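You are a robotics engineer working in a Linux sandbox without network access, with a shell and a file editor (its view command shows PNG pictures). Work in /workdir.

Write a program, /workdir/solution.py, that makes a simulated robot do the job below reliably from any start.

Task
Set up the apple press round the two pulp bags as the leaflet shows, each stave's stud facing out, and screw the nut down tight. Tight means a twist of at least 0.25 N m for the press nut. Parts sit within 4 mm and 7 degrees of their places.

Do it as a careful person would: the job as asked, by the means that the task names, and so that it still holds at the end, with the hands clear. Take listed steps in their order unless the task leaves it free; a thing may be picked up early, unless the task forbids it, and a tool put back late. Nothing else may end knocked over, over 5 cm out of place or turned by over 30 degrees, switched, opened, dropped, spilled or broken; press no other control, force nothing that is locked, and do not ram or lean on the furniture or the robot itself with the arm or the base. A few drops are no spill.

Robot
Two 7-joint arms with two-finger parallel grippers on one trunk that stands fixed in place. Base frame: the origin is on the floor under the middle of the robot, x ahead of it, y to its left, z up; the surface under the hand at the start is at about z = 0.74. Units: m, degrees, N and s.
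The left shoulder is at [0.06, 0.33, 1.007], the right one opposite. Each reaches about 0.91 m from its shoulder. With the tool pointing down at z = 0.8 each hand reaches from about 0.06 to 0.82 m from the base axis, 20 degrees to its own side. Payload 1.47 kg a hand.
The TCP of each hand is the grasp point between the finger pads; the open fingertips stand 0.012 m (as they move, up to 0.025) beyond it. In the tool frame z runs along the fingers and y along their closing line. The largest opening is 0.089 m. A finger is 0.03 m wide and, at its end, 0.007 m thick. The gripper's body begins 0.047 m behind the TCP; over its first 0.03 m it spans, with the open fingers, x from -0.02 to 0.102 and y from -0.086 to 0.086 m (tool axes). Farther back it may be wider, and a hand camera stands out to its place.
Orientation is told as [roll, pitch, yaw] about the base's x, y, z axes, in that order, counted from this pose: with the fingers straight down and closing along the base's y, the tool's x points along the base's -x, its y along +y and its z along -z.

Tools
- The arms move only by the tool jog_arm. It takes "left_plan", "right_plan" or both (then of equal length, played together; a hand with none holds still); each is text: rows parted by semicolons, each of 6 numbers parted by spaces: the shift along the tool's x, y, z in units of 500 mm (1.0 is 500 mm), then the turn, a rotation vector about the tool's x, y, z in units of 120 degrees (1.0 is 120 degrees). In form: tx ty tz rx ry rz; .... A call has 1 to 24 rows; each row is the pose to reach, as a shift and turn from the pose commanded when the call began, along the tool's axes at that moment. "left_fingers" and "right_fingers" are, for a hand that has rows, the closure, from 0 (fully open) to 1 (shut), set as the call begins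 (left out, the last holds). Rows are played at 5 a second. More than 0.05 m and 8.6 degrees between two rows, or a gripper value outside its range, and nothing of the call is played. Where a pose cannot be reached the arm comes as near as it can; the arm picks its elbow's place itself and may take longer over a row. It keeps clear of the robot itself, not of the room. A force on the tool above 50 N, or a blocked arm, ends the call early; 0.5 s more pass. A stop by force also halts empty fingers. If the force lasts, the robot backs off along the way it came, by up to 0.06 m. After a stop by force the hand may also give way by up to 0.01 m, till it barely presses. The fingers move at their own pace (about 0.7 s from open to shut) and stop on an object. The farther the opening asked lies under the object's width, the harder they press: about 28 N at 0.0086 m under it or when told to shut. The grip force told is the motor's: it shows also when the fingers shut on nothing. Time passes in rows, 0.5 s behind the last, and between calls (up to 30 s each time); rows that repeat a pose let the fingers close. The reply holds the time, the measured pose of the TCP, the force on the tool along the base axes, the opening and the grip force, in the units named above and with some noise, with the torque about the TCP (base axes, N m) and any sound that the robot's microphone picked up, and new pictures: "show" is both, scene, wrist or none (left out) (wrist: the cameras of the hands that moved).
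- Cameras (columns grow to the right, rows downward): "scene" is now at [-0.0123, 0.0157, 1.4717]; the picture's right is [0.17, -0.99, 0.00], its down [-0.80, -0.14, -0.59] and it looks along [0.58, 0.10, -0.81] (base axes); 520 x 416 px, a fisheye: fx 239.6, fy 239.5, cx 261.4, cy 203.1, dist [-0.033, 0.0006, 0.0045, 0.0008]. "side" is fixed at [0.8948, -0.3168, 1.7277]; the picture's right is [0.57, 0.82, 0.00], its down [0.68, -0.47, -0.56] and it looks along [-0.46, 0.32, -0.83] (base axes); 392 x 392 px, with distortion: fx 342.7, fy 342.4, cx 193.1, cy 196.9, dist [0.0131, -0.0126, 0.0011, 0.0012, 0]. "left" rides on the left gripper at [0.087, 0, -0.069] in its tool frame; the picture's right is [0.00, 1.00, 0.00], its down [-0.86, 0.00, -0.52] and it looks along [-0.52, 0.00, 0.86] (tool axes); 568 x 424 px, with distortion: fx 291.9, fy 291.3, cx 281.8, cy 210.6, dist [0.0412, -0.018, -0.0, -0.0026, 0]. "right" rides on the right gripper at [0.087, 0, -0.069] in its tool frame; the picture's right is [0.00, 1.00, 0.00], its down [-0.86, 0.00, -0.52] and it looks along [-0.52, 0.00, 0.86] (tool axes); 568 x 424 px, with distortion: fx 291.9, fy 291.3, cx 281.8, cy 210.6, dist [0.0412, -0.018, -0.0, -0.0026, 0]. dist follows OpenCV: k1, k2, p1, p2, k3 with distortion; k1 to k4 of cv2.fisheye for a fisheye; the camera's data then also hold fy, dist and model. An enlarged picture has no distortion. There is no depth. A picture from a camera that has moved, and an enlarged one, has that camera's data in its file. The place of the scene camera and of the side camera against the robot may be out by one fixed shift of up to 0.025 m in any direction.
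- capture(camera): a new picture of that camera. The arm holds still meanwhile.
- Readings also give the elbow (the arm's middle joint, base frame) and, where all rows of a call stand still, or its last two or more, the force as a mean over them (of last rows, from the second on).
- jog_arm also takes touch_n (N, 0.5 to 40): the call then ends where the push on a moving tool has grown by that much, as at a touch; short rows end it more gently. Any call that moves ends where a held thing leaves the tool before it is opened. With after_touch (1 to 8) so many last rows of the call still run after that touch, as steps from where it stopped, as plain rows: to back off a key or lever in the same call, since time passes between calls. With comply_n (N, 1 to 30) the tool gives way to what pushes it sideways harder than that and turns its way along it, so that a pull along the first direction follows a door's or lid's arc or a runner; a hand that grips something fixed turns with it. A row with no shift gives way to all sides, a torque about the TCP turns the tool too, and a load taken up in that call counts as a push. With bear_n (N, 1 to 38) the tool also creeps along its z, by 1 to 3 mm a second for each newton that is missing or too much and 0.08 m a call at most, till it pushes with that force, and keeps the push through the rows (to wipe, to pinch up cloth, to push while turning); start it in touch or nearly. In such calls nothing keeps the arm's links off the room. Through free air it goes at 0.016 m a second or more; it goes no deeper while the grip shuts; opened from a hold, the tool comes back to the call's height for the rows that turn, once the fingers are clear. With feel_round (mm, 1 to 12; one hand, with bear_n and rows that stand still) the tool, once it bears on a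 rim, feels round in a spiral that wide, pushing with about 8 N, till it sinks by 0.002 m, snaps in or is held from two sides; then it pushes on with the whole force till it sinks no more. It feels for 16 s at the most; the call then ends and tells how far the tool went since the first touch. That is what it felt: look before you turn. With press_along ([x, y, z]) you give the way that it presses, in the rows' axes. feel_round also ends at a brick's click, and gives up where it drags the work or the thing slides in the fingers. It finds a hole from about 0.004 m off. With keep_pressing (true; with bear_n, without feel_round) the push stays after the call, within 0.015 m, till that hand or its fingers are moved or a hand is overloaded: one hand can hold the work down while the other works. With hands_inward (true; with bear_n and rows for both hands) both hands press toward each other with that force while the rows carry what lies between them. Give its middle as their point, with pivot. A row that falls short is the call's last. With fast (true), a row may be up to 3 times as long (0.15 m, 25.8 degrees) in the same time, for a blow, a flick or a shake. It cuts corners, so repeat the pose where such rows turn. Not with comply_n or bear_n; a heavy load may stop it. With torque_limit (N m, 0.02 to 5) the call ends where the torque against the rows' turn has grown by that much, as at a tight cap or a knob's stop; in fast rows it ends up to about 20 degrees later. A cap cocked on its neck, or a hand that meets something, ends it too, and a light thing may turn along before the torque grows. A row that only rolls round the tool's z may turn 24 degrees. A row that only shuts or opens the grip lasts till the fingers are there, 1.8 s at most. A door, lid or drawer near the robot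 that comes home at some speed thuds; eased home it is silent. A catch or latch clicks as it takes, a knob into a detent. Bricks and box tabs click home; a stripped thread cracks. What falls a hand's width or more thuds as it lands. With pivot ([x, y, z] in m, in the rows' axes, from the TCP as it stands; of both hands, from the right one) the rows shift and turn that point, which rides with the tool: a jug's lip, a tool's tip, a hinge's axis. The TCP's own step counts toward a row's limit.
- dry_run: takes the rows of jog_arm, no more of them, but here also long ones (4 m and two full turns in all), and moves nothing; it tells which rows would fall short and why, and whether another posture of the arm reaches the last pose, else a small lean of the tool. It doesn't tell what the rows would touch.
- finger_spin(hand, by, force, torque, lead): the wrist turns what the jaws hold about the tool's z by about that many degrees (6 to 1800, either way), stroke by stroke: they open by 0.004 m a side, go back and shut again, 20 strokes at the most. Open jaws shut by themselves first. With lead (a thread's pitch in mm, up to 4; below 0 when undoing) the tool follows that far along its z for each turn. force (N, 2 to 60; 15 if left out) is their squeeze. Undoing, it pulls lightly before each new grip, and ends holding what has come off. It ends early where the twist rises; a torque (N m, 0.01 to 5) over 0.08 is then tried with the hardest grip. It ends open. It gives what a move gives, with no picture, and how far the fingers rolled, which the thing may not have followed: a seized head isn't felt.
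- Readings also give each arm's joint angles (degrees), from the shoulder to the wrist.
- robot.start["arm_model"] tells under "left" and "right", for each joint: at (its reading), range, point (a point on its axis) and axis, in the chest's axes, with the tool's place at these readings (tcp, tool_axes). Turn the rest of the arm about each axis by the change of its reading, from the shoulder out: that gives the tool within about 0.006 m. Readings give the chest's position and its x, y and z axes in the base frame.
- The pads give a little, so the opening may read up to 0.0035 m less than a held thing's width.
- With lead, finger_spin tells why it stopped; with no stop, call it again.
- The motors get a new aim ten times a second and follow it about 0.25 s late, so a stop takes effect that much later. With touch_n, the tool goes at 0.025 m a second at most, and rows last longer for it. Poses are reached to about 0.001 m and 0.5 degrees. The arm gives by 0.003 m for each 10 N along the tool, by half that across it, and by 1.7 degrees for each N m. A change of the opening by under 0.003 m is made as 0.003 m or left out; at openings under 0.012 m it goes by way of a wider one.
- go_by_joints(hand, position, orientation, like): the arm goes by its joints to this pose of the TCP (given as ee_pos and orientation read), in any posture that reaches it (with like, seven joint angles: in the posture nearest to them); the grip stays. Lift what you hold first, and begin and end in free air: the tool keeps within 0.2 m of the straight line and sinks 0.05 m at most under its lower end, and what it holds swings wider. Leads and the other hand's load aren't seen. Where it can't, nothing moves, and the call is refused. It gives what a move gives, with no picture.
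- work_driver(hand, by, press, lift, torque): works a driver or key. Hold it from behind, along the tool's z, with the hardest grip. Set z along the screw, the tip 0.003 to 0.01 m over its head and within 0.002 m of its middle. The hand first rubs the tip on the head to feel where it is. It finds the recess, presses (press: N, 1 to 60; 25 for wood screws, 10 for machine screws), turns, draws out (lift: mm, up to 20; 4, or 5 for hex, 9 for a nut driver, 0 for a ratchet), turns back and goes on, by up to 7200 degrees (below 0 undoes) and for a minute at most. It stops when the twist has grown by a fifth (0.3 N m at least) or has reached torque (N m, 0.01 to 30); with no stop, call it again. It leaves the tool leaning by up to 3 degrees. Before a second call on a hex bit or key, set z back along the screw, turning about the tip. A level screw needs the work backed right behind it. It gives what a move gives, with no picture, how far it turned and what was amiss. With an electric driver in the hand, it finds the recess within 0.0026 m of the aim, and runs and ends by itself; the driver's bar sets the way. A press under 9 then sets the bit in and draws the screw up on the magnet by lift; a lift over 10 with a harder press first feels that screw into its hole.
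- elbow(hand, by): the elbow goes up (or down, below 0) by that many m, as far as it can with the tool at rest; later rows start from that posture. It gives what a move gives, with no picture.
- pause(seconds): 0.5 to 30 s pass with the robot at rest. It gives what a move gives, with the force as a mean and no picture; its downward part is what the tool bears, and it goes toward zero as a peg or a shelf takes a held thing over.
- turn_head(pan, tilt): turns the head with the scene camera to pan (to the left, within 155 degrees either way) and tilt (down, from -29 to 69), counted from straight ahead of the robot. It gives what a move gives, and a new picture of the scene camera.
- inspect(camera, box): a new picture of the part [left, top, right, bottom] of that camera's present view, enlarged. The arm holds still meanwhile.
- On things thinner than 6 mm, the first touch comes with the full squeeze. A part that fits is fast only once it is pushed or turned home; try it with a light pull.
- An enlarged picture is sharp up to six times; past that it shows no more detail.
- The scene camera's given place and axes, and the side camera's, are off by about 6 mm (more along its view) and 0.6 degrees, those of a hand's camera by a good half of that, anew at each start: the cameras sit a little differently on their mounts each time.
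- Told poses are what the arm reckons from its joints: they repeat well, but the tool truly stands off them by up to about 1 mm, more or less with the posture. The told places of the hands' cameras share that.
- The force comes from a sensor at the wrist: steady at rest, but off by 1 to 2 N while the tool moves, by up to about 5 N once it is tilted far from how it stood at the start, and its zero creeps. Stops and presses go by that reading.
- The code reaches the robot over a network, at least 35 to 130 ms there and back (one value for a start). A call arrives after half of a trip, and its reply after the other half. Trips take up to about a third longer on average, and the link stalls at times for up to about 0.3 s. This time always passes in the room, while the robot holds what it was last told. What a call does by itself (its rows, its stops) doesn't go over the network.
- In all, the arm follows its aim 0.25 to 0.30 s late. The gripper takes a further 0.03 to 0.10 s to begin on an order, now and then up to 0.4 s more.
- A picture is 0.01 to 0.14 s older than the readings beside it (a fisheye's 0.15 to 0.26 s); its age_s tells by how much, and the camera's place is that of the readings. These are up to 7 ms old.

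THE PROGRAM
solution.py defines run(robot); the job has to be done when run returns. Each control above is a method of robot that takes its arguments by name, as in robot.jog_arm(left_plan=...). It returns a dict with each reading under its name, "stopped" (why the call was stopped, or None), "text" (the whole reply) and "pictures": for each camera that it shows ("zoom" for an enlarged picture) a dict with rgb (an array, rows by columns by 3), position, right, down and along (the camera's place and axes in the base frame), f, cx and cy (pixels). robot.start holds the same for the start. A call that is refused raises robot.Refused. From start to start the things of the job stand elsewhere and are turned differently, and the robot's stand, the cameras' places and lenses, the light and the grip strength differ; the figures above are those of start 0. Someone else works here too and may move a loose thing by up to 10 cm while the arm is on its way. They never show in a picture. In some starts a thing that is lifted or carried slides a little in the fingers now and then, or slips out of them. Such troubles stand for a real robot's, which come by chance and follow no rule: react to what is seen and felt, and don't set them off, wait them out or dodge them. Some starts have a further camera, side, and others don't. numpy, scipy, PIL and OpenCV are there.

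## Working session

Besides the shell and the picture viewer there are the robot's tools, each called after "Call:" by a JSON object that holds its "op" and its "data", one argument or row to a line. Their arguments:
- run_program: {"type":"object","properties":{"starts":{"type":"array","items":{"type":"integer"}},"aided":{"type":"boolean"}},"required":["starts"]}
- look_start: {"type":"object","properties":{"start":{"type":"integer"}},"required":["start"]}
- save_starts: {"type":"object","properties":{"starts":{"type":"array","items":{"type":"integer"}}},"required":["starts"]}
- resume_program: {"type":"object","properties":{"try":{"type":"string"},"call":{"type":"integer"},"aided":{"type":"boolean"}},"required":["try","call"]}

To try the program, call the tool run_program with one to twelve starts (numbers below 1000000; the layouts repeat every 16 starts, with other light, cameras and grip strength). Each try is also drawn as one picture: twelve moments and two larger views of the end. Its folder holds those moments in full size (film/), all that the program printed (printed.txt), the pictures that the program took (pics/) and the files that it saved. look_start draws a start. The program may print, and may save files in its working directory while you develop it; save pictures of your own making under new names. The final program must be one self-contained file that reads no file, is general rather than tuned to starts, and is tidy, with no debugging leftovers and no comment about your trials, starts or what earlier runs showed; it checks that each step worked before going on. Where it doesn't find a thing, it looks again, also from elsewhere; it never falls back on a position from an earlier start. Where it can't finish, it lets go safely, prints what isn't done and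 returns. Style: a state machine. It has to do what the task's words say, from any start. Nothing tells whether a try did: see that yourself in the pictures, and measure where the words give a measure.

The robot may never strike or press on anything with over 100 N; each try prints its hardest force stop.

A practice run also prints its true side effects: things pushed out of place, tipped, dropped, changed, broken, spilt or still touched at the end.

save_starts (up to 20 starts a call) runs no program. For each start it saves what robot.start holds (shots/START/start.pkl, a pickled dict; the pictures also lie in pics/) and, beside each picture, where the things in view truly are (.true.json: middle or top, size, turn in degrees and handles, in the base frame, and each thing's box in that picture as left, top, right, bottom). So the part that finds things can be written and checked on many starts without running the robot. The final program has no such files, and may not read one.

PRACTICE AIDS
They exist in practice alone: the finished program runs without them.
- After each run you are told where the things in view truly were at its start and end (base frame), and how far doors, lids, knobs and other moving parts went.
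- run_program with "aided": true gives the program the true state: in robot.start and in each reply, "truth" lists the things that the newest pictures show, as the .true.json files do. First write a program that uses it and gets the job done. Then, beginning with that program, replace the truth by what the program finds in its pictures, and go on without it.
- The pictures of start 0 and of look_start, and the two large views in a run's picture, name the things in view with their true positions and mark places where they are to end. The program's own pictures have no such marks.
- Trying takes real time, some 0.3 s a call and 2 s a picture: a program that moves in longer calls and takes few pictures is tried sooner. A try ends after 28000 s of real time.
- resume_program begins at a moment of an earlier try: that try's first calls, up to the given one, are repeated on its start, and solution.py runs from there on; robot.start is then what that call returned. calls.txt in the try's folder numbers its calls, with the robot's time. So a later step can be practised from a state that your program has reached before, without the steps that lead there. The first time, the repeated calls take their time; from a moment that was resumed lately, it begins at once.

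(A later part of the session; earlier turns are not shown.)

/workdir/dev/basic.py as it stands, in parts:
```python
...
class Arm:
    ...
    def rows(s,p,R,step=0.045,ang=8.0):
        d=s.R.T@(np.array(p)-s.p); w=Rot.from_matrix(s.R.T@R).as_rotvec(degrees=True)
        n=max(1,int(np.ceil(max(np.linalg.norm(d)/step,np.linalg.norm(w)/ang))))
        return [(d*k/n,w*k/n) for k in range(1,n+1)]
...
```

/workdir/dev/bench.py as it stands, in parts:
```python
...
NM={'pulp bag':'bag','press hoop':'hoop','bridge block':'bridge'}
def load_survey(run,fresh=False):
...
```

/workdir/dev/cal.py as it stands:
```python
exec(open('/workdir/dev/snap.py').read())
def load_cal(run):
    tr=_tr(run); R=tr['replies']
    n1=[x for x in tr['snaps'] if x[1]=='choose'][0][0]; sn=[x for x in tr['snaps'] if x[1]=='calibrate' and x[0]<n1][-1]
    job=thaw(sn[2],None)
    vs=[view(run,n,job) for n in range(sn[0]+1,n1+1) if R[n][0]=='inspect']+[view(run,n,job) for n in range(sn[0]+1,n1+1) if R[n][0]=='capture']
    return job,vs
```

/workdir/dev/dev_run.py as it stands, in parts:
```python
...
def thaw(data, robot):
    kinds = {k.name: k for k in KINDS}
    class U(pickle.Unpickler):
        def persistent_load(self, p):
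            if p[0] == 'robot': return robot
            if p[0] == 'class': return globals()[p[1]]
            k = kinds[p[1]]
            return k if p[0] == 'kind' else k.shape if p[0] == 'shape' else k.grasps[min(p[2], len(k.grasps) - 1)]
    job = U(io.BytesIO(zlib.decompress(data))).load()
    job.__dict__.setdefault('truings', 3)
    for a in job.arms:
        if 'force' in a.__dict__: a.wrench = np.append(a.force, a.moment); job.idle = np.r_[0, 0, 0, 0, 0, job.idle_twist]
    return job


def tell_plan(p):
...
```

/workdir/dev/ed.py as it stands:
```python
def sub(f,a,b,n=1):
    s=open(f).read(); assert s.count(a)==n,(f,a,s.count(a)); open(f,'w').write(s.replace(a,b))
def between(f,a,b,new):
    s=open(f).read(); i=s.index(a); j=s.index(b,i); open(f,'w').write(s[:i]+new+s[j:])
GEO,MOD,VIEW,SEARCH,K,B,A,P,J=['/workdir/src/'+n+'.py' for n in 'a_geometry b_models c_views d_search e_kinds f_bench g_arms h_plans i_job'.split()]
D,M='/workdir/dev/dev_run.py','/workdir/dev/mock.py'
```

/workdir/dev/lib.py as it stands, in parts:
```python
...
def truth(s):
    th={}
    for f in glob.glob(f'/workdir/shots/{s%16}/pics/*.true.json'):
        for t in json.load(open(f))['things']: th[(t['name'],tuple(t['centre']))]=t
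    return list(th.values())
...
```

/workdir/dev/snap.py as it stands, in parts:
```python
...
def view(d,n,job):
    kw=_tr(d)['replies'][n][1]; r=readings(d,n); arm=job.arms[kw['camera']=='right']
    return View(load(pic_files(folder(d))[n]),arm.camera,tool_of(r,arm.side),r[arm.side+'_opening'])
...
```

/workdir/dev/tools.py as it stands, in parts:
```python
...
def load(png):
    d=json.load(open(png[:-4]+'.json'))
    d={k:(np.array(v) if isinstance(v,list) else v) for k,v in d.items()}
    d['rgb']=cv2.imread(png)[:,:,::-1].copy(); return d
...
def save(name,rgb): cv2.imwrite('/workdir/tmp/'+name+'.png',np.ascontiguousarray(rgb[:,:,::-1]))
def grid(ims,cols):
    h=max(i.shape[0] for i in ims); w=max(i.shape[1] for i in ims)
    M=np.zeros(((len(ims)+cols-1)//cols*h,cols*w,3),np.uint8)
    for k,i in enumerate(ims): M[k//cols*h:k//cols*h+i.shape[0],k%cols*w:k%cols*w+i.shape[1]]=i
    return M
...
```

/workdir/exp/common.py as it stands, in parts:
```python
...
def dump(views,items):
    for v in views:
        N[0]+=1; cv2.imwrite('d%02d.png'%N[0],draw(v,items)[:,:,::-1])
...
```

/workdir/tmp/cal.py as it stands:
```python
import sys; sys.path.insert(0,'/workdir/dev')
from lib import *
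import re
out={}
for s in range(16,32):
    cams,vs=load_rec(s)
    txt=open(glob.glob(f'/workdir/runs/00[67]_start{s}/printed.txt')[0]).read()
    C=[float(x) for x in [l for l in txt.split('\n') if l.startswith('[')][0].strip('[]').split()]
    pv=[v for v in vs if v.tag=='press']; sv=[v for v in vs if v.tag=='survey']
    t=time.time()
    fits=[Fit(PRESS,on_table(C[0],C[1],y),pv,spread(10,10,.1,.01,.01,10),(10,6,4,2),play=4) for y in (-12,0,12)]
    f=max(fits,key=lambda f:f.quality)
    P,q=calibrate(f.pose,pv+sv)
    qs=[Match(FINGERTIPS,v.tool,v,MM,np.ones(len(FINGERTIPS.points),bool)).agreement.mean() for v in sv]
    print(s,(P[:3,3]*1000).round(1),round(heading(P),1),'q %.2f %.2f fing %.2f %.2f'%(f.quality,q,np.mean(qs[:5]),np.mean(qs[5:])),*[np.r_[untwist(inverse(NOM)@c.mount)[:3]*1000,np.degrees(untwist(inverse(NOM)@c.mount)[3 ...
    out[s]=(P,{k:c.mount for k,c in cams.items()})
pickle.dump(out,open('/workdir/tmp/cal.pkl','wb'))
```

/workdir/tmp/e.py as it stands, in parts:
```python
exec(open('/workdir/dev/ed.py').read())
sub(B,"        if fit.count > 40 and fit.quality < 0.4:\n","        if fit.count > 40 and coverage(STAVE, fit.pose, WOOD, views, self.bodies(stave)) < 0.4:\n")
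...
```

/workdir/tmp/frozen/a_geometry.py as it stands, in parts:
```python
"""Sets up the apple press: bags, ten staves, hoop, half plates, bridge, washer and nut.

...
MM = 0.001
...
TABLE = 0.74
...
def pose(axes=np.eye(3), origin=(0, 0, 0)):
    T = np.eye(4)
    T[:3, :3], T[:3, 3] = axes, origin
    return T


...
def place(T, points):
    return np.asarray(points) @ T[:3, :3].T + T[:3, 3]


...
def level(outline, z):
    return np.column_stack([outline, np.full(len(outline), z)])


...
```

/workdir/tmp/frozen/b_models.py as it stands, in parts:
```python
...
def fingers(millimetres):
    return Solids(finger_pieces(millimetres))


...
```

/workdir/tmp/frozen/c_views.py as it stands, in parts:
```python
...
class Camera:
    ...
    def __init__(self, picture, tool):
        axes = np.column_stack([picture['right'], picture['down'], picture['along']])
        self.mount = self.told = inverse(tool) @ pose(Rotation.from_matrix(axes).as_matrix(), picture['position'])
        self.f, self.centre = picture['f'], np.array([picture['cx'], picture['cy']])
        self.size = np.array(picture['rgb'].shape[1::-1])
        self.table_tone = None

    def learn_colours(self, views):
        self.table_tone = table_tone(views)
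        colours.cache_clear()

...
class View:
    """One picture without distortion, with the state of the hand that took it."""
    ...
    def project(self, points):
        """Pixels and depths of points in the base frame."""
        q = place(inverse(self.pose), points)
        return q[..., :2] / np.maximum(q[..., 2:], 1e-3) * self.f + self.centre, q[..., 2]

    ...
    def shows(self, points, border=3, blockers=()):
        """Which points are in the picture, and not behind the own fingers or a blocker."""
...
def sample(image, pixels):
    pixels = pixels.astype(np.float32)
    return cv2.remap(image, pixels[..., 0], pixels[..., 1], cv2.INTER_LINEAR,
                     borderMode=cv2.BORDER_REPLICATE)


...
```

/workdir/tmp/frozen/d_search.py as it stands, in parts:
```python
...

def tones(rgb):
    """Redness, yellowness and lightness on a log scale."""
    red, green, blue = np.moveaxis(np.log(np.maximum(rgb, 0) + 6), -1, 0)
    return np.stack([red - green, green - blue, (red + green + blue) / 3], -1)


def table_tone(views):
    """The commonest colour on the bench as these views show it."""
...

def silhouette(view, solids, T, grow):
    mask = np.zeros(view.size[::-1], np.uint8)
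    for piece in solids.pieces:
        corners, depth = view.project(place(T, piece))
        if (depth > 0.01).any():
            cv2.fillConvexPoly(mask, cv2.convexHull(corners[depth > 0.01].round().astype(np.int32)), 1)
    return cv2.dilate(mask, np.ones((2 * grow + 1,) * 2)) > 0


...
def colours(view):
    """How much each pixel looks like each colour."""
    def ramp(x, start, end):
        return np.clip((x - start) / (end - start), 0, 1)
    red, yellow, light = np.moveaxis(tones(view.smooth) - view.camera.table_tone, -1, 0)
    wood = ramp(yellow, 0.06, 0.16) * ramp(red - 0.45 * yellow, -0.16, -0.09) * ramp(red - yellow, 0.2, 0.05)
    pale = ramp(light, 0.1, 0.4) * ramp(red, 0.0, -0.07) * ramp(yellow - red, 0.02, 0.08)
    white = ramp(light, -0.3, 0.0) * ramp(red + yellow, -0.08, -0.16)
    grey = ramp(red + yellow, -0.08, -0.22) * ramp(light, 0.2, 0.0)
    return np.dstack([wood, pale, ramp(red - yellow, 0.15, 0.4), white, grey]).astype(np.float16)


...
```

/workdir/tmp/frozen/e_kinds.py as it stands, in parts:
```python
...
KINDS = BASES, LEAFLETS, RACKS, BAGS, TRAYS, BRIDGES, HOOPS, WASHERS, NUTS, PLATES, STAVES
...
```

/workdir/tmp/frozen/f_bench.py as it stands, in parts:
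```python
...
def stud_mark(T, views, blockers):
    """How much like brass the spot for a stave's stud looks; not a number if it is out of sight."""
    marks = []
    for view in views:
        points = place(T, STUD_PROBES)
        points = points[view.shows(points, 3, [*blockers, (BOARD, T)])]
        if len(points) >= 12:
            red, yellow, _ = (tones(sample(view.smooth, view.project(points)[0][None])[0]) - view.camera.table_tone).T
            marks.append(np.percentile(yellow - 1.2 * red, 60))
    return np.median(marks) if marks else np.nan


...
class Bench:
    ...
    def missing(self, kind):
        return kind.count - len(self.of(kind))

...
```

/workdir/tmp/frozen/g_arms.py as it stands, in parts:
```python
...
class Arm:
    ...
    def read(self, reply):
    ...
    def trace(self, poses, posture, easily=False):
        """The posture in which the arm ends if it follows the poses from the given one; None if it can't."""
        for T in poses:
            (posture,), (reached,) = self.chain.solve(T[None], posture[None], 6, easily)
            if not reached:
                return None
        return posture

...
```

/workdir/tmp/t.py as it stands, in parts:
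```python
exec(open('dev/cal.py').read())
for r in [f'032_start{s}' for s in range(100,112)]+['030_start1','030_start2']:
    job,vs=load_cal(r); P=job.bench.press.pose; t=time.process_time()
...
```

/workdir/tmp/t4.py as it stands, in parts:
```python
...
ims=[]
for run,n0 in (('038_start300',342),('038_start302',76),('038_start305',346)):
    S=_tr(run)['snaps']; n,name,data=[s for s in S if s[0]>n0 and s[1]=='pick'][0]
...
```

```bash
cd /workdir && grep -H "found\|SETBACK" runs/047_*/log.txt | sed 's/runs.047_//; s/.log.txt: */ /; s/press:1 //' | cut -c1-150; cat > dev/layouts.py <<'EOF'
"""layouts.py: the parts' poses in each layout, from first surveys that found everything; and a cache of the views"""
exec(open('/workdir/dev/bench.py').read().split("if __name__")[0])
def note(*a): pass
runs=[r for r in sorted(os.listdir('/workdir/runs')) if r[:3] in ('030','032','033','034','037','038','041','047') and os.path.exists(f'/workdir/runs/{r}/trace.pkl')]
best={}
for run in runs:
    st=int(run.split('start')[1]); tr=trace(run)
    job=thaw([x for x in tr['snaps'] if x[1]=='choose'][0][2],None); b=job.bench; th=truth(st)
    off=0
    for p in b.parts[1:]:
        ts=[t for t in th if NM.get(t['name'],t['name'])==p.kind.name]
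        if ts: off=max(off,min(np.linalg.norm(np.array(t['centre'])-p.middle) for t in ts))
    score=sum(b.missing(k) for k in KINDS)+off*100+(run[:3]=='047')*.1
    if score<best.get(st%16,(9e9,))[0]: best[st%16]=(score,run,[(p.kind.name,p.pose) for p in b.parts])
print({k:(round(v[0],2),v[1]) for k,v in sorted(best.items())})
pickle.dump({k:v[2] for k,v in best.items()},open('/workdir/tmp/layouts.pkl','wb'))
open('/workdir/tmp/surveys.txt','w').write('\n'.join(runs)+'\n')
EOF
python3 dev/layouts.py
```

```text
start401 found leafl:1 rack:2 bag:2 tray:1 bridg:1 hoop:1 washe:1 nut:1 half :2 stave:10 
start402 found leafl:1 rack:2 bag:2 tray:1 bridg:1 hoop:1 washe:1 nut:1 half :2 stave:10 
start410 REFUSED go_by_joints it found no way there; nothing moved
start410 found leafl:1 rack:2 bag:2 tray:1 bridg:1 hoop:1 washe:1 nut:1 half :2 stave:10 
start414 found leafl:1 rack:2 bag:2 tray:1 bridg:1 hoop:1 washe:1 nut:1 half :2 stave:10 
start415 found leafl:1 rack:2 bag:2 tray:1 bridg:1 hoop:1 washe:1 nut:1 half :2 stave:10 
start423 found leafl:1 rack:2 bag:2 tray:1 bridg:1 hoop:1 washe:1 nut:1 half :2 stave:10 
start431 found leafl:1 rack:2 bag:2 tray:1 bridg:1 hoop:1 washe:1 nut:1 half :2 stave:10 
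start439 found leafl:1 rack:2 bag:2 tray:1 bridg:1 hoop:1 washe:1 nut:1 half :2 stave:10 
start443 found leafl:1 rack:2 bag:2 tray:1 bridg:1 hoop:1 washe:1 nut:1 half :2 stave:10 
start446 found leafl:1 rack:2 bag:2 tray:1 bridg:1 hoop:1 washe:1 nut:1 half :2 stave:10 
start470 found leafl:1 rack:2 bag:2 tray:1 bridg:1 hoop:1 washe:1 nut:1 half :2 stave:10 
start492 found leafl:1 rack:2 bag:2 tray:1 bridg:1 hoop:1 washe:1 nut:1 half :2 stave:8 MISSING stave
{0: (np.float64(0.19), '033_start208'), 1: (np.float64(0.48), '034_start209'), 2: (np.float64(0.14), '030_start2'), 3: (np.float64(0.17), '037_start227'), 4: (np.float64(0.23), '038_start308'), 5: (np.float64(0.19), '038_start309'), 6: (np.float64(0.13), '033_start214'), 7: (np.float64(0.18), '041_start311'), 8: (np.float64(0.14), '041_start312'), 9: (np.float64(1.24), '037_start233'), 10: (np.float64(0.18), '034_start218'), 11: (np.float64(0.16), '041_start315'), 12: (np.float64(0.2), '038_start300'), 13: (np.float64(0.14), '034_start221'), 14: (np.float64(0.24), '037_start222'), 15: (np.float64(0.41), '034_start223')}
```

```bash
cd /workdir && mkdir -p tmp/pix && cat > dev/pixprep.py <<'EOF'
"""pixprep.py RUN...: caches the wide views with a label image each (0 unknown, 1 bench, 2+k part k)"""
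exec(open('/workdir/dev/bench.py').read().split("if __name__")[0])
def note(*a): pass
LAY=pickle.load(open('/workdir/tmp/layouts.pkl','rb')); KN={k.name:k for k in KINDS}
for run in sys.argv[1:]:
    press,wide,th=load_survey(run); parts=LAY[int(run.split('start')[1])%16]; out=[]
    hull=cv2.convexHull(np.float32([place(T,KN[n].shape.middle)[:2] for n,T in parts]))[:,0]
    for v in wide:
        lab=np.zeros(v.size[::-1],np.uint8); c,d=v.project(level(np.float64(hull),TABLE))
        dense=np.vstack([np.linspace(a,b,30) for a,b in zip(hull,np.roll(hull,1,0))]); c,d=v.project(level(dense,TABLE))
        cv2.fillConvexPoly(lab,cv2.convexHull(c[d>.05].round().astype(np.int32)),1)
        order=sorted(range(len(parts)),key=lambda k:place(parts[k][1],KN[parts[k][0]].shape.corners)[:,2].max())
        for k in order:
            n,T=parts[k]; lab[silhouette(v,KN[n].shape,T,3)]=0
            m=silhouette(v,KN[n].shape,T,0)
            if n!='hoop': m=cv2.erode(np.uint8(m),np.ones((3,3)))>0
            lab[m]=2+k
        lab[silhouette(v,fingers(89),v.tool,5)]=0
        out.append((v.rgb,v.f,v.centre,v.tool,v.camera.mount,v.camera.table_tone,lab))
    pickle.dump(([n for n,T in parts],out),open(f'/workdir/tmp/pix/{run}.pkl','wb'))
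EOF
export OMP_NUM_THREADS=1; time (cat tmp/surveys.txt | xargs -P 2 -n 18 python3 dev/pixprep.py)
cat > dev/pix.py <<'EOF'
exec(open('/workdir/dev/lib.py').read())
import os
np.set_printoptions(precision=2,suppress=True,linewidth=200)
KN={k.name:k for k in KINDS}
class Cam: pass
def pix(run):
    names,out=pickle.load(open(glob.glob(f'/workdir/tmp/pix/*{run}.pkl')[0],'rb')); vs=[]
    for rgb,f,c,tool,mount,tone,lab in out:
        cam=Cam(); cam.mount,cam.table_tone,cam.f=mount,tone,f
        v=View(dict(rgb=rgb,f=f,cx=c[0],cy=c[1]),cam,tool,.0889); v.lab=lab; vs.append(v)
    return names,vs
RUNS=open('/workdir/tmp/surveys.txt').read().split()
EOF
cat > tmp/t1.py <<'EOF'
exec(open('/workdir/dev/pix.py').read())
for run in RUNS:
    names,vs=pix(run); s=''
    for side in (vs[:6],vs[6:]):
        t=np.vstack([(tones(cv2.blur(v.smooth,(5,5)))-v.camera.table_tone)[v.lab==1][::20] for v in side])
        q=np.percentile(t,[3,20,80,97],axis=0)
        s+=f' y{q[:,1]} r{q[[0,3],0]} l{q[[0,3],2]}'
        if side[0] is vs[0]: w=np.ptp(q[:,1])
        else: w=max(w,np.ptp(q[:,1]))
    if w>.15: print(run[9:],s.replace('0.','.'))
EOF
python3 tmp/t1.py
```

```text
1  y[-.14 -.1   .01  .04] r[-.04  .06] l[-.87  .19] y[-.12 -.09  .    .04] r[-.04  .09] l[-.95  .25]
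109  y[-.13 -.05  .02  .05] r[-.06  .08] l[-.68  .21] y[-.11 -.08  .01  .04] r[-.09  .09] l[-.88  .23]
213  y[-.01  .01  .16  .19] r[-.02  .13] l[-.27  .63] y[-.1  -.07  .04  .06] r[-.08  .11] l[-.96  .3 ]
305  y[-.03 -.01  .01  .05] r[-.03  .08] l[-.49  .18] y[-.04 -.02  .05  .12] r[-.04  .1 ] l[-.54  .48]
313  y[-.17 -.15  .01  .04] r[-.07  .07] l[-.74  .16] y[-.16 -.12  .01  .04] r[-.09  .11] l[-1.2   .21]
401  y[-.12 -.1   .02  .05] r[-.05  .08] l[-.7   .17] y[-.11 -.09  .01  .03] r[-.09  .07] l[-.84  .3 ]
410  y[-.02 -.01  .02  .04] r[-.02  .07] l[-.51  .22] y[-.03 -.01  .03  .14] r[-.03  .11] l[-.55  .55]
415  y[-.11 -.08  .01  .04] r[-.05  .06] l[-.75  .19] y[-.1  -.08  .01  .04] r[-.08  .08] l[-.82  .33]
443  y[-.1  -.06  .04  .07] r[-.05  .08] l[-.65  .22] y[-.1  -.07  .03  .05] r[-.07  .07] l[-.71  .36]
446  y[-.13 -.08  .02  .05] r[-.05  .08] l[-.91  .16] y[-.13 -.1   .01  .04] r[-.07  .07] l[-.91  .28]
470  y[-.12 -.07  .02  .05] r[-.05  .09] l[-.76  .13] y[-.11 -.08  .02  .05] r[-.1   .07] l[-.87  .34]
real	1m0.786s
user	1m16.947s
sys	0m2.092s
```

```bash
cd /workdir && cat > tmp/t2.py <<'EOF'
exec(open('/workdir/dev/pix.py').read())
ims=[]
for run in ('start313','start213','start446','030_start1','start302'):
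    names,vs=pix(run)
    for side in (vs[:6],vs[6:]):
        T=np.vstack([(tones(cv2.blur(v.smooth,(3,3)))-v.camera.table_tone).reshape(-1,3) for v in side]); L=np.concatenate([v.lab.ravel() for v in side])
        ids=lambda *ns:np.isin(L,[2+k for k,n in enumerate(names) if n in ns])
        for ax,rng in ((0,(-.3,.3)),(2,(-1.5,1.))):
            im=np.zeros((200,200,3))
            for ch,m in ((2,L==1),(0,ids('stave','half plate')),(1,ids('bridge','bag'))):
                h=np.histogram2d(-T[m,1],T[m,ax],200,[(-.45,.3),rng])[0]; h=cv2.GaussianBlur(h,(0,0),1)
                im[...,ch]=np.clip(h/np.percentile(h[h>.01],97),0,1)**.5
            im=np.uint8(im*255); im[120]=im[120]//2+60; im[:,100 if ax==0 else 120]=90; im[-1]=im[:,-1]=255
            cv2.putText(im,run[-4:]+' '+'r.l'[ax],(3,12),0,.4,(255,255,255),1); ims.append(im)
save('a',cv2.resize(grid(ims,4),None,fx=1.2,fy=1.2))
EOF
python3 tmp/t2.py
```

```text
(no output)
```

View /workdir/tmp/a.png

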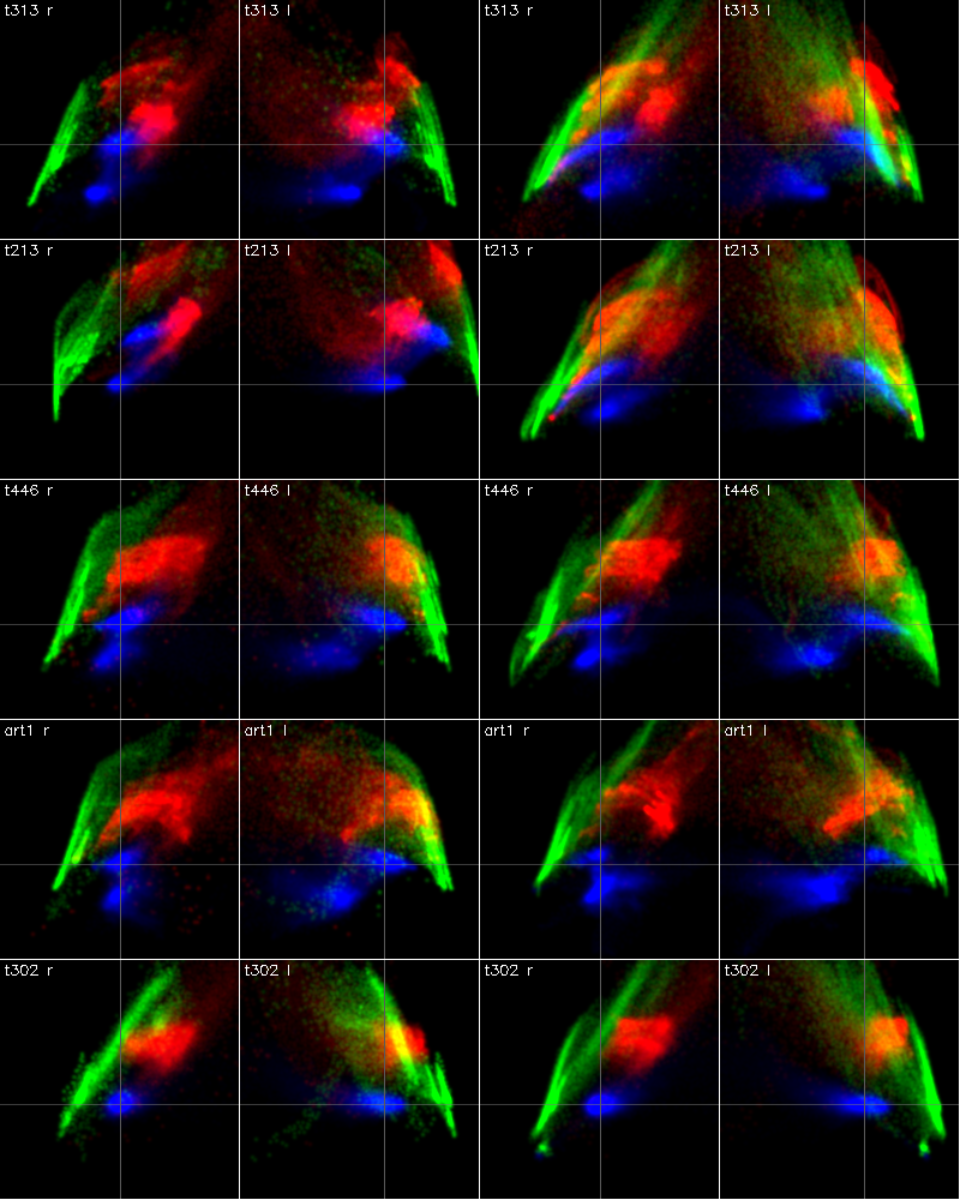

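```bash
cd /workdir && cat > dev/pixscore.py <<'EOF'
exec(open('/workdir/dev/pix.py').read())
HARD='030_start1 start109 start110 start111 start213 start227 start305 start310 start313 start319 start401 start402 start410 start414 start415 start423 start443 start446 start470 start492'.split()
SOFT='start104 start208 start211 start219 start238 start302 start306 start308'.split()
DATA={}
def ramp(x,a,b): return np.clip((x-a)/(b-a),0,1)
def classes(t):
    red,yellow,light=np.moveaxis(t,-1,0)
    wood = ramp(yellow, 0.06, 0.16) * ramp(red - 0.45 * yellow, -0.16, -0.09) * ramp(red - yellow, 0.2, 0.05)
    pale = ramp(light, 0.1, 0.4) * ramp(red, 0.0, -0.07) * ramp(yellow - red, 0.02, 0.08)
    white = ramp(light, -0.3, 0.0) * ramp(red + yellow, -0.08, -0.16)
    grey = ramp(red + yellow, -0.08, -0.22) * ramp(light, 0.2, 0.0)
    return np.dstack([wood, pale, ramp(red - yellow, 0.15, 0.4), white, grey])
def load_all(runs):
    for run in runs:
        names,vs=pix(run)
        for v in vs:
            v.t=tones(v.smooth)-v.camera.table_tone; v.rgb=None; del v.__dict__['smooth']; v.idx={}
            for k in np.unique(v.lab[v.lab>1]):
                m=v.lab==k
                if m.sum()>40: v.idx[k-2]=np.flatnonzero(m),np.flatnonzero((cv2.dilate(np.uint8(m),np.ones((21,21)))>0)&(v.lab==1))
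            v.bench=np.flatnonzero(v.lab==1)[::7]
        DATA[run]=names,vs
def score(fn,label):
    res=collections.defaultdict(list); false=[]
    for run,(names,vs) in DATA.items():
        acc=collections.defaultdict(list); fb=[]
        for v in vs:
            c=np.float32(fn(v)); c[...,4]=cv2.morphologyEx(c[...,4],cv2.MORPH_TOPHAT,np.ones((int(v.f/12),)*2)); c=c.reshape(-1,5)
            fb.append(c[v.bench])
            for k,(a,b) in v.idx.items():
                col=KN[names[k]].colour; acc[k].append(((c[a]@col).mean(),(c[b]@col).mean() if len(b)>20 else 0))
        for k,x in acc.items():
            i,o=np.mean(x,0); res[names[k]].append((i*i*(1-o),run[-3:]))
        false.append(np.vstack(fb).mean(0))
    print('==',label,'false mean',np.mean(false,0)*100,'max',np.max(false,0)*100)
    for n in ('stave','half plate','bag','bridge','washer','nut','hoop','rack','tray'):
        r=sorted(res[n]); print(f'   {n[:6]:6} mean {np.mean([x for x,_ in r]):.2f}',' '.join(f'{x*100:.0f}:{s}' for x,s in r[:7]))
def near(v,size=.12,rlim=.1,ylim=.22,cell=.006):
    k=cell*v.f/(v.pose[2,3]-TABLE); small=cv2.resize(v.t,None,fx=1/k,fy=1/k,interpolation=cv2.INTER_AREA)
    red,yellow,light=np.moveaxis(small,-1,0)
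    bench=(abs(red-.3*yellow)<rlim)&(abs(yellow)<ylim)&(abs(light-3*yellow)<.45)
    fill=np.resize([0,255,0,255,128,0,255],bench.shape)[...,None]
    m=cv2.medianBlur(np.uint8(np.where(bench[...,None],np.clip(128+small*[400,400,100],0,255),fill)),int(size/cell)|1)
    return cv2.resize((np.float32(m)-128)/np.float32([400,400,100]),v.size.tolist())
EOF
cat > tmp/t3.py <<'EOF'
exec(open('/workdir/dev/pixscore.py').read())
load_all(HARD+SOFT)
score(lambda v:classes(v.t),'global')
score(lambda v:classes(v.t-near(v,rlim=.06)),'local 12')
score(lambda v:classes(v.t-near(v,.2,rlim=.06)),'local 20')
EOF
time python3 tmp/t3.py
```

```text
== global false mean [2.21 1.29 0.13 0.83 1.88] max [30.58  7.17  1.12  3.78  9.22]
   stave  mean 0.80 2:313 7:492 11:313 16:470 17:401 21:470 24:213
   half p mean 0.74 9:313 18:401 30:313 37:109 40:305 41:470 52:423
   bag    mean 0.68 22:313 38:313 47:109 51:470 53:109 53:310 54:410
   bridge mean 0.68 45:213 50:313 53:109 57:410 57:219 58:310 60:423
   washer mean 0.59 46:219 49:308 53:227 53:104 54:310 54:470 54:401
   nut    mean 0.95 84:213 84:423 84:401 89:238 89:208 92:302 92:219
   hoop   mean 0.32 7:213 19:470 24:492 24:415 24:414 25:109 25:443
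   rack   mean 0.46 24:470 25:446 26:109 27:313 29:313 30:rt1 32:213
   tray   mean 0.67 39:305 42:213 52:402 53:319 55:410 57:310 59:313
== local 12 false mean [0.7  0.72 0.1  0.46 0.93] max [1.8  3.47 0.99 1.83 5.47]
   stave  mean 0.81 8:492 12:470 20:470 26:110 27:109 27:208 39:109
   half p mean 0.80 44:470 52:305 54:443 57:109 58:104 62:213 62:319
   bag    mean 0.70 33:313 36:313 52:310 56:109 56:470 57:410 59:213
   bridge mean 0.68 43:313 47:213 57:310 57:219 59:410 61:423 62:227
   washer mean 0.58 45:219 46:446 49:308 49:414 52:104 52:227 54:208
   nut    mean 0.95 84:213 84:401 85:423 89:238 89:208 92:302 92:219
   hoop   mean 0.29 15:213 16:470 18:401 19:492 19:109 20:415 21:443
   rack   mean 0.47 21:470 23:109 31:446 31:109 33:313 33:446 37:470
   tray   mean 0.69 53:305 53:402 57:319 59:213 62:rt1 62:313 62:310
== local 20 false mean [0.97 0.85 0.11 0.51 1.09] max [2.22 3.85 1.02 1.93 6.48]
   stave  mean 0.83 8:492 13:470 22:470 28:110 31:109 39:446 41:213
   half p mean 0.80 46:470 56:443 56:305 58:104 61:109 63:319 63:213
   bag    mean 0.71 30:313 41:313 53:213 53:310 53:109 56:410 57:213
   bridge mean 0.68 40:313 46:213 57:219 58:310 59:423 60:410 61:109
   washer mean 0.58 46:219 47:446 49:308 49:414 52:227 53:104 54:208
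   nut    mean 0.95 84:213 85:401 85:423 89:238 89:208 92:302 92:219
   hoop   mean 0.29 16:213 17:470 19:401 19:109 20:492 20:415 21:313
   rack   mean 0.47 20:470 21:109 30:446 31:446 32:109 36:313 38:470
   tray   mean 0.68 53:402 54:rt1 54:305 56:319 56:313 57:310 58:213
real	0m12.256s
user	0m10.884s
sys	0m1.737s
```

```bash
cd /workdir && cat > tmp/t4.py <<'EOF'
exec(open('/workdir/dev/pixscore.py').read())
ims=[]
for run,kind in (('start492','stave'),('start470','stave'),('start110','stave'),('start109','stave'),('start313','bag')):
    names,vs=pix(run)
    for v in vs: v.t=tones(v.smooth)-v.camera.table_tone; v.c=classes(v.t-near(v,.2,rlim=.06))
    sc={k:np.mean([(v.c[v.lab==2+k]@KN[kind].colour).mean() for v in vs if (v.lab==2+k).sum()>40]) for k,n in enumerate(names) if n==kind}
    k=min(sc,key=sc.get); row=sorted(vs,key=lambda v:-(v.lab==2+k).sum())[:4]
    for v in row:
        if not (v.lab==2+k).any(): ims+=[np.zeros((150,150,3),np.uint8)]*2; continue
        c=np.argwhere(v.lab==2+k).mean(0)[::-1]
        for im in (v.rgb,np.uint8(255*v.c[...,[0,1,3]])):
            ims.append(cv2.getRectSubPix(im,(150,150),(float(c[0]),float(c[1]))))
save('a',grid(ims,8))
EOF
python3 tmp/t4.py
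```

```text
(no output)
```

View /workdir/tmp/a.png

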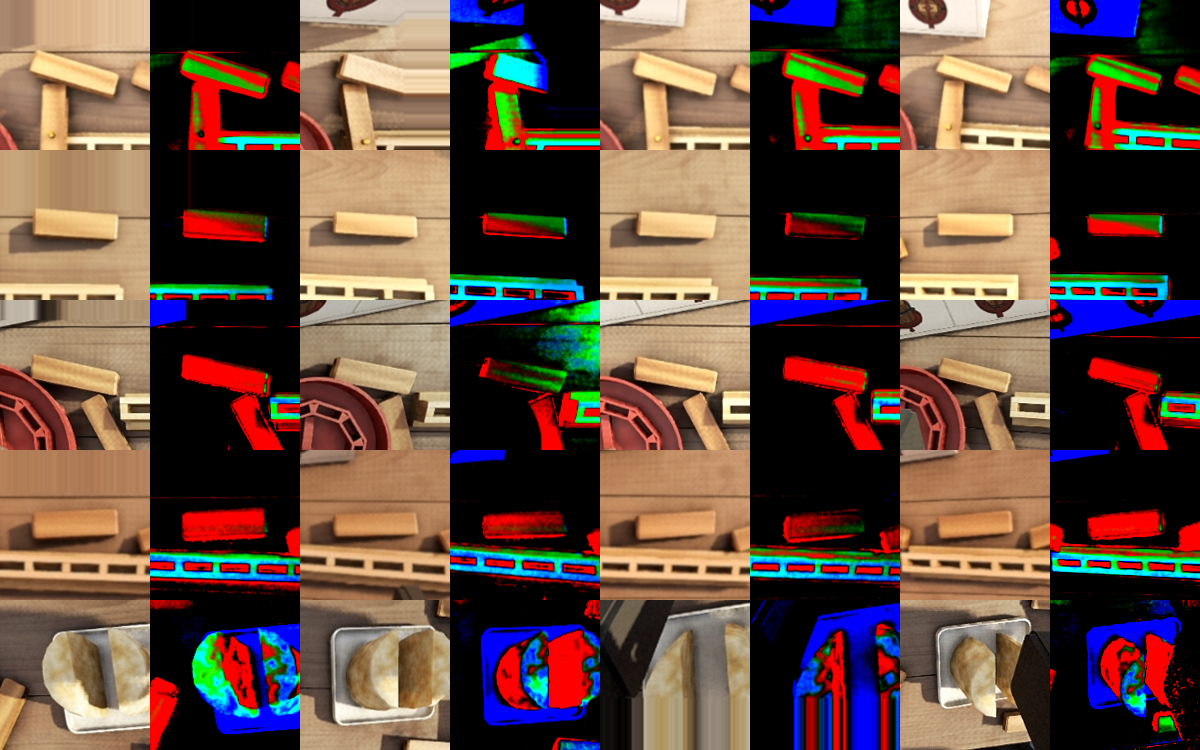

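```bash
cd /workdir && cat > tmp/t5.py <<'EOF'
exec(open('/workdir/dev/pixscore.py').read())
from scipy.optimize import minimize
rng=np.random.default_rng(0); rows=[]; gid=0; meta=[]
for run in HARD+SOFT:
    names,vs=pix(run); groups=collections.defaultdict(list)
    for v in vs:
        v.t=tones(v.smooth)-v.camera.table_tone; ref=near(v,.2,rlim=.06)+v.camera.table_tone
        r,y,l=np.moveaxis(ref,-1,0); g=l-(r-y)/3; refrgb=np.exp(np.dstack([g+r,g,g-y]))-6
        X_=np.dstack([v.smooth,refrgb]).reshape(-1,6)
        groups['bench',0].append(X_[v.lab.ravel()==1][::60])
        for k,n in enumerate(names):
            m=v.lab==2+k
            if m.sum()>40 and n in('stave','half plate','bridge','nut'):
                groups[n,k].append(X_[rng.choice(np.flatnonzero(m),60)])
                o=np.flatnonzero((cv2.dilate(np.uint8(m),np.ones((21,21)))>0)&(v.lab==1))
                if n in('stave','half plate'): groups['ring',k].append(X_[rng.choice(o,60)] if len(o) else X_[:0])
    for (n,k),x in groups.items():
        x=np.vstack(x); rows.append(x); meta.append((run[-3:],n,k,len(x)))
pickle.dump((np.vstack(rows),meta),open('/workdir/tmp/pixrows.pkl','wb')); print(sum(map(len,rows)))
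EOF
python3 tmp/t5.py; cat > tmp/t6.py <<'EOF'
import pickle,numpy as np
from scipy.optimize import minimize
np.set_printoptions(precision=3,suppress=True,linewidth=200)
X,meta=pickle.load(open('/workdir/tmp/pixrows.pkl','rb')); X=np.clip(X,0,255)
g=np.repeat(np.arange(len(meta)),[m[3] for m in meta]); cnt=np.maximum(1,np.array([m[3] for m in meta]))
key={m[:3]:i for i,m in enumerate(meta)}
W=np.array([i for i,m in enumerate(meta) if m[1] in('stave','half plate')]); R=np.array([key[meta[i][0],'ring',meta[i][2]] for i in W])
sel=lambda n:np.array([i for i,m in enumerate(meta) if m[1]==n]); Bn,Br,Nu=sel('bench'),sel('bridge'),sel('nut')
ramp=lambda x,a,b:np.clip((x-a)/(b-a),0,1)
def T(a):
    G=np.log(X+6)-np.float32(a)*np.log(1-X/262); d=G[:,:3]-G[:,3:]; return d[:,0]-d[:,1],d[:,1]-d[:,2],d.mean(1)
def ev(w,label=None):
    m=np.bincount(g,w,len(meta))/cnt; s=m[W]**2*(1-m[R]); o=np.argsort(s)
    if label: print(label,'mean %.2f'%s.mean(),' '.join(f'{s[i]*100:.0f}:{meta[W[i]][0]}' for i in o[:8]),'| bench %.1f max %.1f ring %.1f bridge %.0f nut %.0f'%(m[Bn].mean()*100,m[Bn].max()*100,m[R].mean()*100,m[Br].mean()*100,m[Nu].mean()*100))
    return -(s[o[:15]].mean()+s.mean()-5*m[Bn].mean()-2*m[Bn].max()-.15*m[Br].mean()-.3*m[Nu].mean())
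r,y,l=T(0); ev(ramp(y,.06,.16)*ramp(r-.45*y,-.16,-.09)*ramp(r-y,.2,.05),'now')
for a in (0,.1,.2,.3):
    r,y,l=T(a)
    f=lambda p:ramp(y+p[0]*r+p[1]*l,p[2],p[2]+.1)*ramp(r-.45*y,p[3],p[3]+.07)*ramp(r-y,p[4],p[4]-.15)
    p=minimize(lambda p:ev(f(p)),[0,0,.06,-.16,.2],method='Nelder-Mead',options=dict(maxfev=200,initial_simplex=np.array([0,0,.06,-.16,.2])+np.vstack([np.zeros(5),np.diag([.3,.1,.03,.04,.06])]))).x
    ev(f(p),f'a={a} {p}')
EOF
time python3 tmp/t6.py
```

```text
496605
now mean 0.82 8:492 12:470 24:470 28:110 31:109 41:109 41:213 42:313 | bench 1.0 max 2.1 ring 1.5 bridge 30 nut 0
a=0 [-0.02   0.021  0.041 -0.322  0.425] mean 0.88 26:470 33:110 40:470 43:109 47:492 49:446 52:213 52:109 | bench 1.6 max 3.0 ring 2.2 bridge 48 nut 0
a=0.1 [ 0.551  0.05   0.085 -0.614  0.357] mean 0.90 35:110 46:109 50:492 51:470 52:213 54:446 55:410 56:470 | bench 1.3 max 3.4 ring 1.6 bridge 46 nut 1
a=0.2 [ 0.677  0.003  0.117 -0.551  0.395] mean 0.91 34:110 49:109 50:492 54:213 55:470 57:313 57:446 57:415 | bench 1.1 max 2.4 ring 1.4 bridge 48 nut 1
a=0.3 [ 0.323 -0.024  0.099 -0.12   0.465] mean 0.90 37:492 42:110 52:109 55:415 59:443 59:470 61:213 61:308 | bench 1.1 max 2.4 ring 1.5 bridge 41 nut 1
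real	0m5.701s
user	0m5.717s
sys	0m0.063s
```

```bash
cd /workdir && grep -n "table_tone" src/*.py dev/*.py | cut -c1-140 && python3 - <<'EOF'
exec(open('dev/ed.py').read())
between(SEARCH,"def tones(rgb):","def silhouette(",'''def tones(rgb, glare=0.0):
    """Redness, yellowness and lightness on a log scale; `glare` undoes how a camera flattens bright colours."""
    rgb = np.clip(rgb, 0, 255)
    red, green, blue = np.moveaxis(np.log(rgb + 6) - glare * np.log(1 - rgb / 262), -1, 0)
    return np.stack([red - green, green - blue, (red + green + blue) / 3])


def commonest_colour(views):
    """The bench's colour as these views show most of it."""
    spots = np.mgrid[0.3:0.7:0.01, -0.55:0.55:0.01, TABLE:TABLE + 0.5].reshape(3, -1).T
    found = np.vstack([sample(view.smooth, view.project(spots[view.shows(spots)])[0][None])[0] for view in views])
    hues, near = tones(found)[:2].T, np.full(len(found), True)
    for within in (0.12, 0.08):
        near = np.linalg.norm(hues - np.median(hues[near], 0), axis=1) < within
    return np.median(found[near], 0)


def relative_tones(view, rgb):
    """Tones of rows of pixels against the bench's commonest colour."""
    return tones(rgb) - tones(view.camera.bench_colour)[:, None, None]


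def bare_bench(view):
    """The bench's colour round each pixel, in sun or shade: a median of the pixels nearby that may be bench.

    The other pixels' votes cancel out, but for a few that go to the commonest colour. An enlarged picture
    may be full of wooden parts, so nothing there counts as bench that is as yellow as they are.
    """
    scale = max(view.pose[2, 3] - TABLE, 0.1) / (6 * MM * view.f)
    cells = cv2.resize(view.smooth, None, fx=scale, fy=scale, interpolation=cv2.INTER_AREA)
    red, yellow, light = relative_tones(view, cells)
    yellowest = 0.04 if view.f > 1.05 * view.camera.f else 0.22
    is_bench = (abs(red - 0.3 * yellow) < 0.06) & (abs(light - 3 * yellow) < 0.45)
    is_bench &= (yellow > -0.22) & (yellow < yellowest)
    others = np.resize([*[[0] * 3, [255] * 3] * 3, view.camera.bench_colour], cells.shape)
    votes = np.where(is_bench[..., None], cells, others).round().astype(np.uint8)
    return cv2.resize(np.float32(cv2.medianBlur(votes, 33)), view.size.tolist())


''')
between(SEARCH,"    red, yellow, light = np.moveaxis(tones(view.smooth) - view.camera.table_tone, -1, 0)","    pale = ",'''    bench = bare_bench(view)
    red, yellow, _ = tones(view.smooth, 0.2) - tones(bench, 0.2)
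    wood = (ramp(yellow + 0.6 * red, 0.115, 0.215) * ramp(red - 0.45 * yellow, -0.25, -0.15)
            * ramp(red - yellow, 0.35, 0.2))
    red, yellow, light = tones(view.smooth) - tones(bench)
''')
sub(VIEW,"self.table_tone = None","self.bench_colour = None")
sub(VIEW,"self.table_tone = table_tone(views)","self.bench_colour = commonest_colour(views)")
sub(B,"""            red, yellow, _ = (tones(sample(view.smooth, view.project(points)[0][None])[0]) - view.camera.table_tone).T
""","""            red, yellow, _ = relative_tones(view, sample(view.smooth, view.project(points)[0][None]))
""")
# old snapshots
sub(D,"""    job.__dict__.setdefault('truings', 3)
""","""    job.__dict__.setdefault('truings', 3)
    for a in job.arms:
        if 'table_tone' in a.camera.__dict__:
            t = a.camera.__dict__.pop('table_tone')
            a.camera.bench_colour = None if t is None else np.float32(np.exp(t[2] - (t[0] - t[1]) / 3 + np.array([t[0], 0, -t[1]])) - 6)
""")
EOF
cat > tmp/t7.py <<'EOF'
exec(open('/workdir/dev/pixscore.py').read().replace("v.t=tones(v.smooth)-v.camera.table_tone; v.rgb=None; del v.__dict__['smooth'];","t=v.camera.table_tone; v.camera.bench_colour=np.float32(np.exp(t[2] - (t[0] - t[1]) / 3 + np.array([t[0], 0, -t[1]])) - 6);"))
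load_all(HARD+SOFT); t=time.time()
score(colours,'new'); print(time.time()-t)
EOF
python3 tmp/t7.py; grep -n "table_tone\|colours" dev/mock.py | head
```

```text
src/c_views.py:13:        self.table_tone = None
src/c_views.py:16:        self.table_tone = table_tone(views)
src/d_search.py:15:def table_tone(views):
src/d_search.py:39:    red, yellow, light = np.moveaxis(tones(view.smooth) - view.camera.table_tone, -1, 0)
src/f_bench.py:50:            red, yellow, _ = (tones(sample(view.smooth, view.project(points)[0][None])[0]) - view.camera.table_tone).T
dev/maps.py:5:print([a.camera.table_tone for a in job.arms])
dev/maps.py:8:    t=tones(v.smooth)-v.camera.table_tone
dev/pix.py:9:        cam=Cam(); cam.mount,cam.table_tone,cam.f=mount,tone,f
dev/pixprep.py:19:        out.append((v.rgb,v.f,v.centre,v.tool,v.camera.mount,v.camera.table_tone,lab))
dev/pixscore.py:17:            v.t=tones(v.smooth)-v.camera.table_tone; v.rgb=None; del v.__dict__['smooth']; v.idx={}
== new false mean [0.99 0.95 0.15 0.82 1.98] max [ 2.61  3.89  1.3   2.77 10.4 ]
   stave  mean 0.89 31:110 41:109 43:492 47:470 48:415 50:213 52:313
   half p mean 0.88 60:470 62:104 62:305 63:319 64:109 68:211 76:213
   bag    mean 0.97 18:313 43:313 61:213 69:401 70:410 70:213 72:109
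   bridge mean 0.83 42:313 56:213 64:219 66:109 70:470 71:308 72:410
   washer mean 0.58 46:219 46:446 49:308 49:414 52:227 53:104 53:401
   nut    mean 0.95 83:213 85:423 85:401 88:208 89:238 92:302 92:219
   hoop   mean 0.31 17:213 19:401 21:470 21:109 21:313 22:492 22:415
   rack   mean 0.52 14:109 20:470 30:446 33:415 33:313 34:109 36:446
   tray   mean 0.68 48:305 52:213 54:310 55:rt1 55:402 55:319 59:313
9.350022792816162
```

```bash
cd /workdir && cat > tmp/t4.py <<'EOF'
exec(open('/workdir/dev/pixscore.py').read())
ims=[]
for run,kind in (('start313','bag'),('start313','bridge'),('start109','rack'),('start470','rack'),('start213','bag')):
    names,vs=pix(run)
    for v in vs: t=v.camera.table_tone; v.camera.bench_colour=np.float32(np.exp(t[2] - (t[0] - t[1]) / 3 + np.array([t[0], 0, -t[1]])) - 6); v.c=np.float32(colours(v))
    sc={k:np.mean([(v.c[v.lab==2+k]@KN[kind].colour).mean() for v in vs if (v.lab==2+k).sum()>40]) for k,n in enumerate(names) if n==kind}
    k=min(sc,key=sc.get); row=sorted(vs,key=lambda v:-(v.lab==2+k).sum())[:4]
    for v in row:
        if not (v.lab==2+k).any(): ims+=[np.zeros((170,170,3),np.uint8)]*2; continue
        c=np.argwhere(v.lab==2+k).mean(0)[::-1]
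        for im in (v.rgb,np.uint8(255*v.c[...,[0,1,3]])):
            ims.append(cv2.getRectSubPix(im,(170,170),(float(c[0]),float(c[1]))))
save('a',grid(ims,8))
EOF
python3 tmp/t4.py
```

```text
(no output)
```

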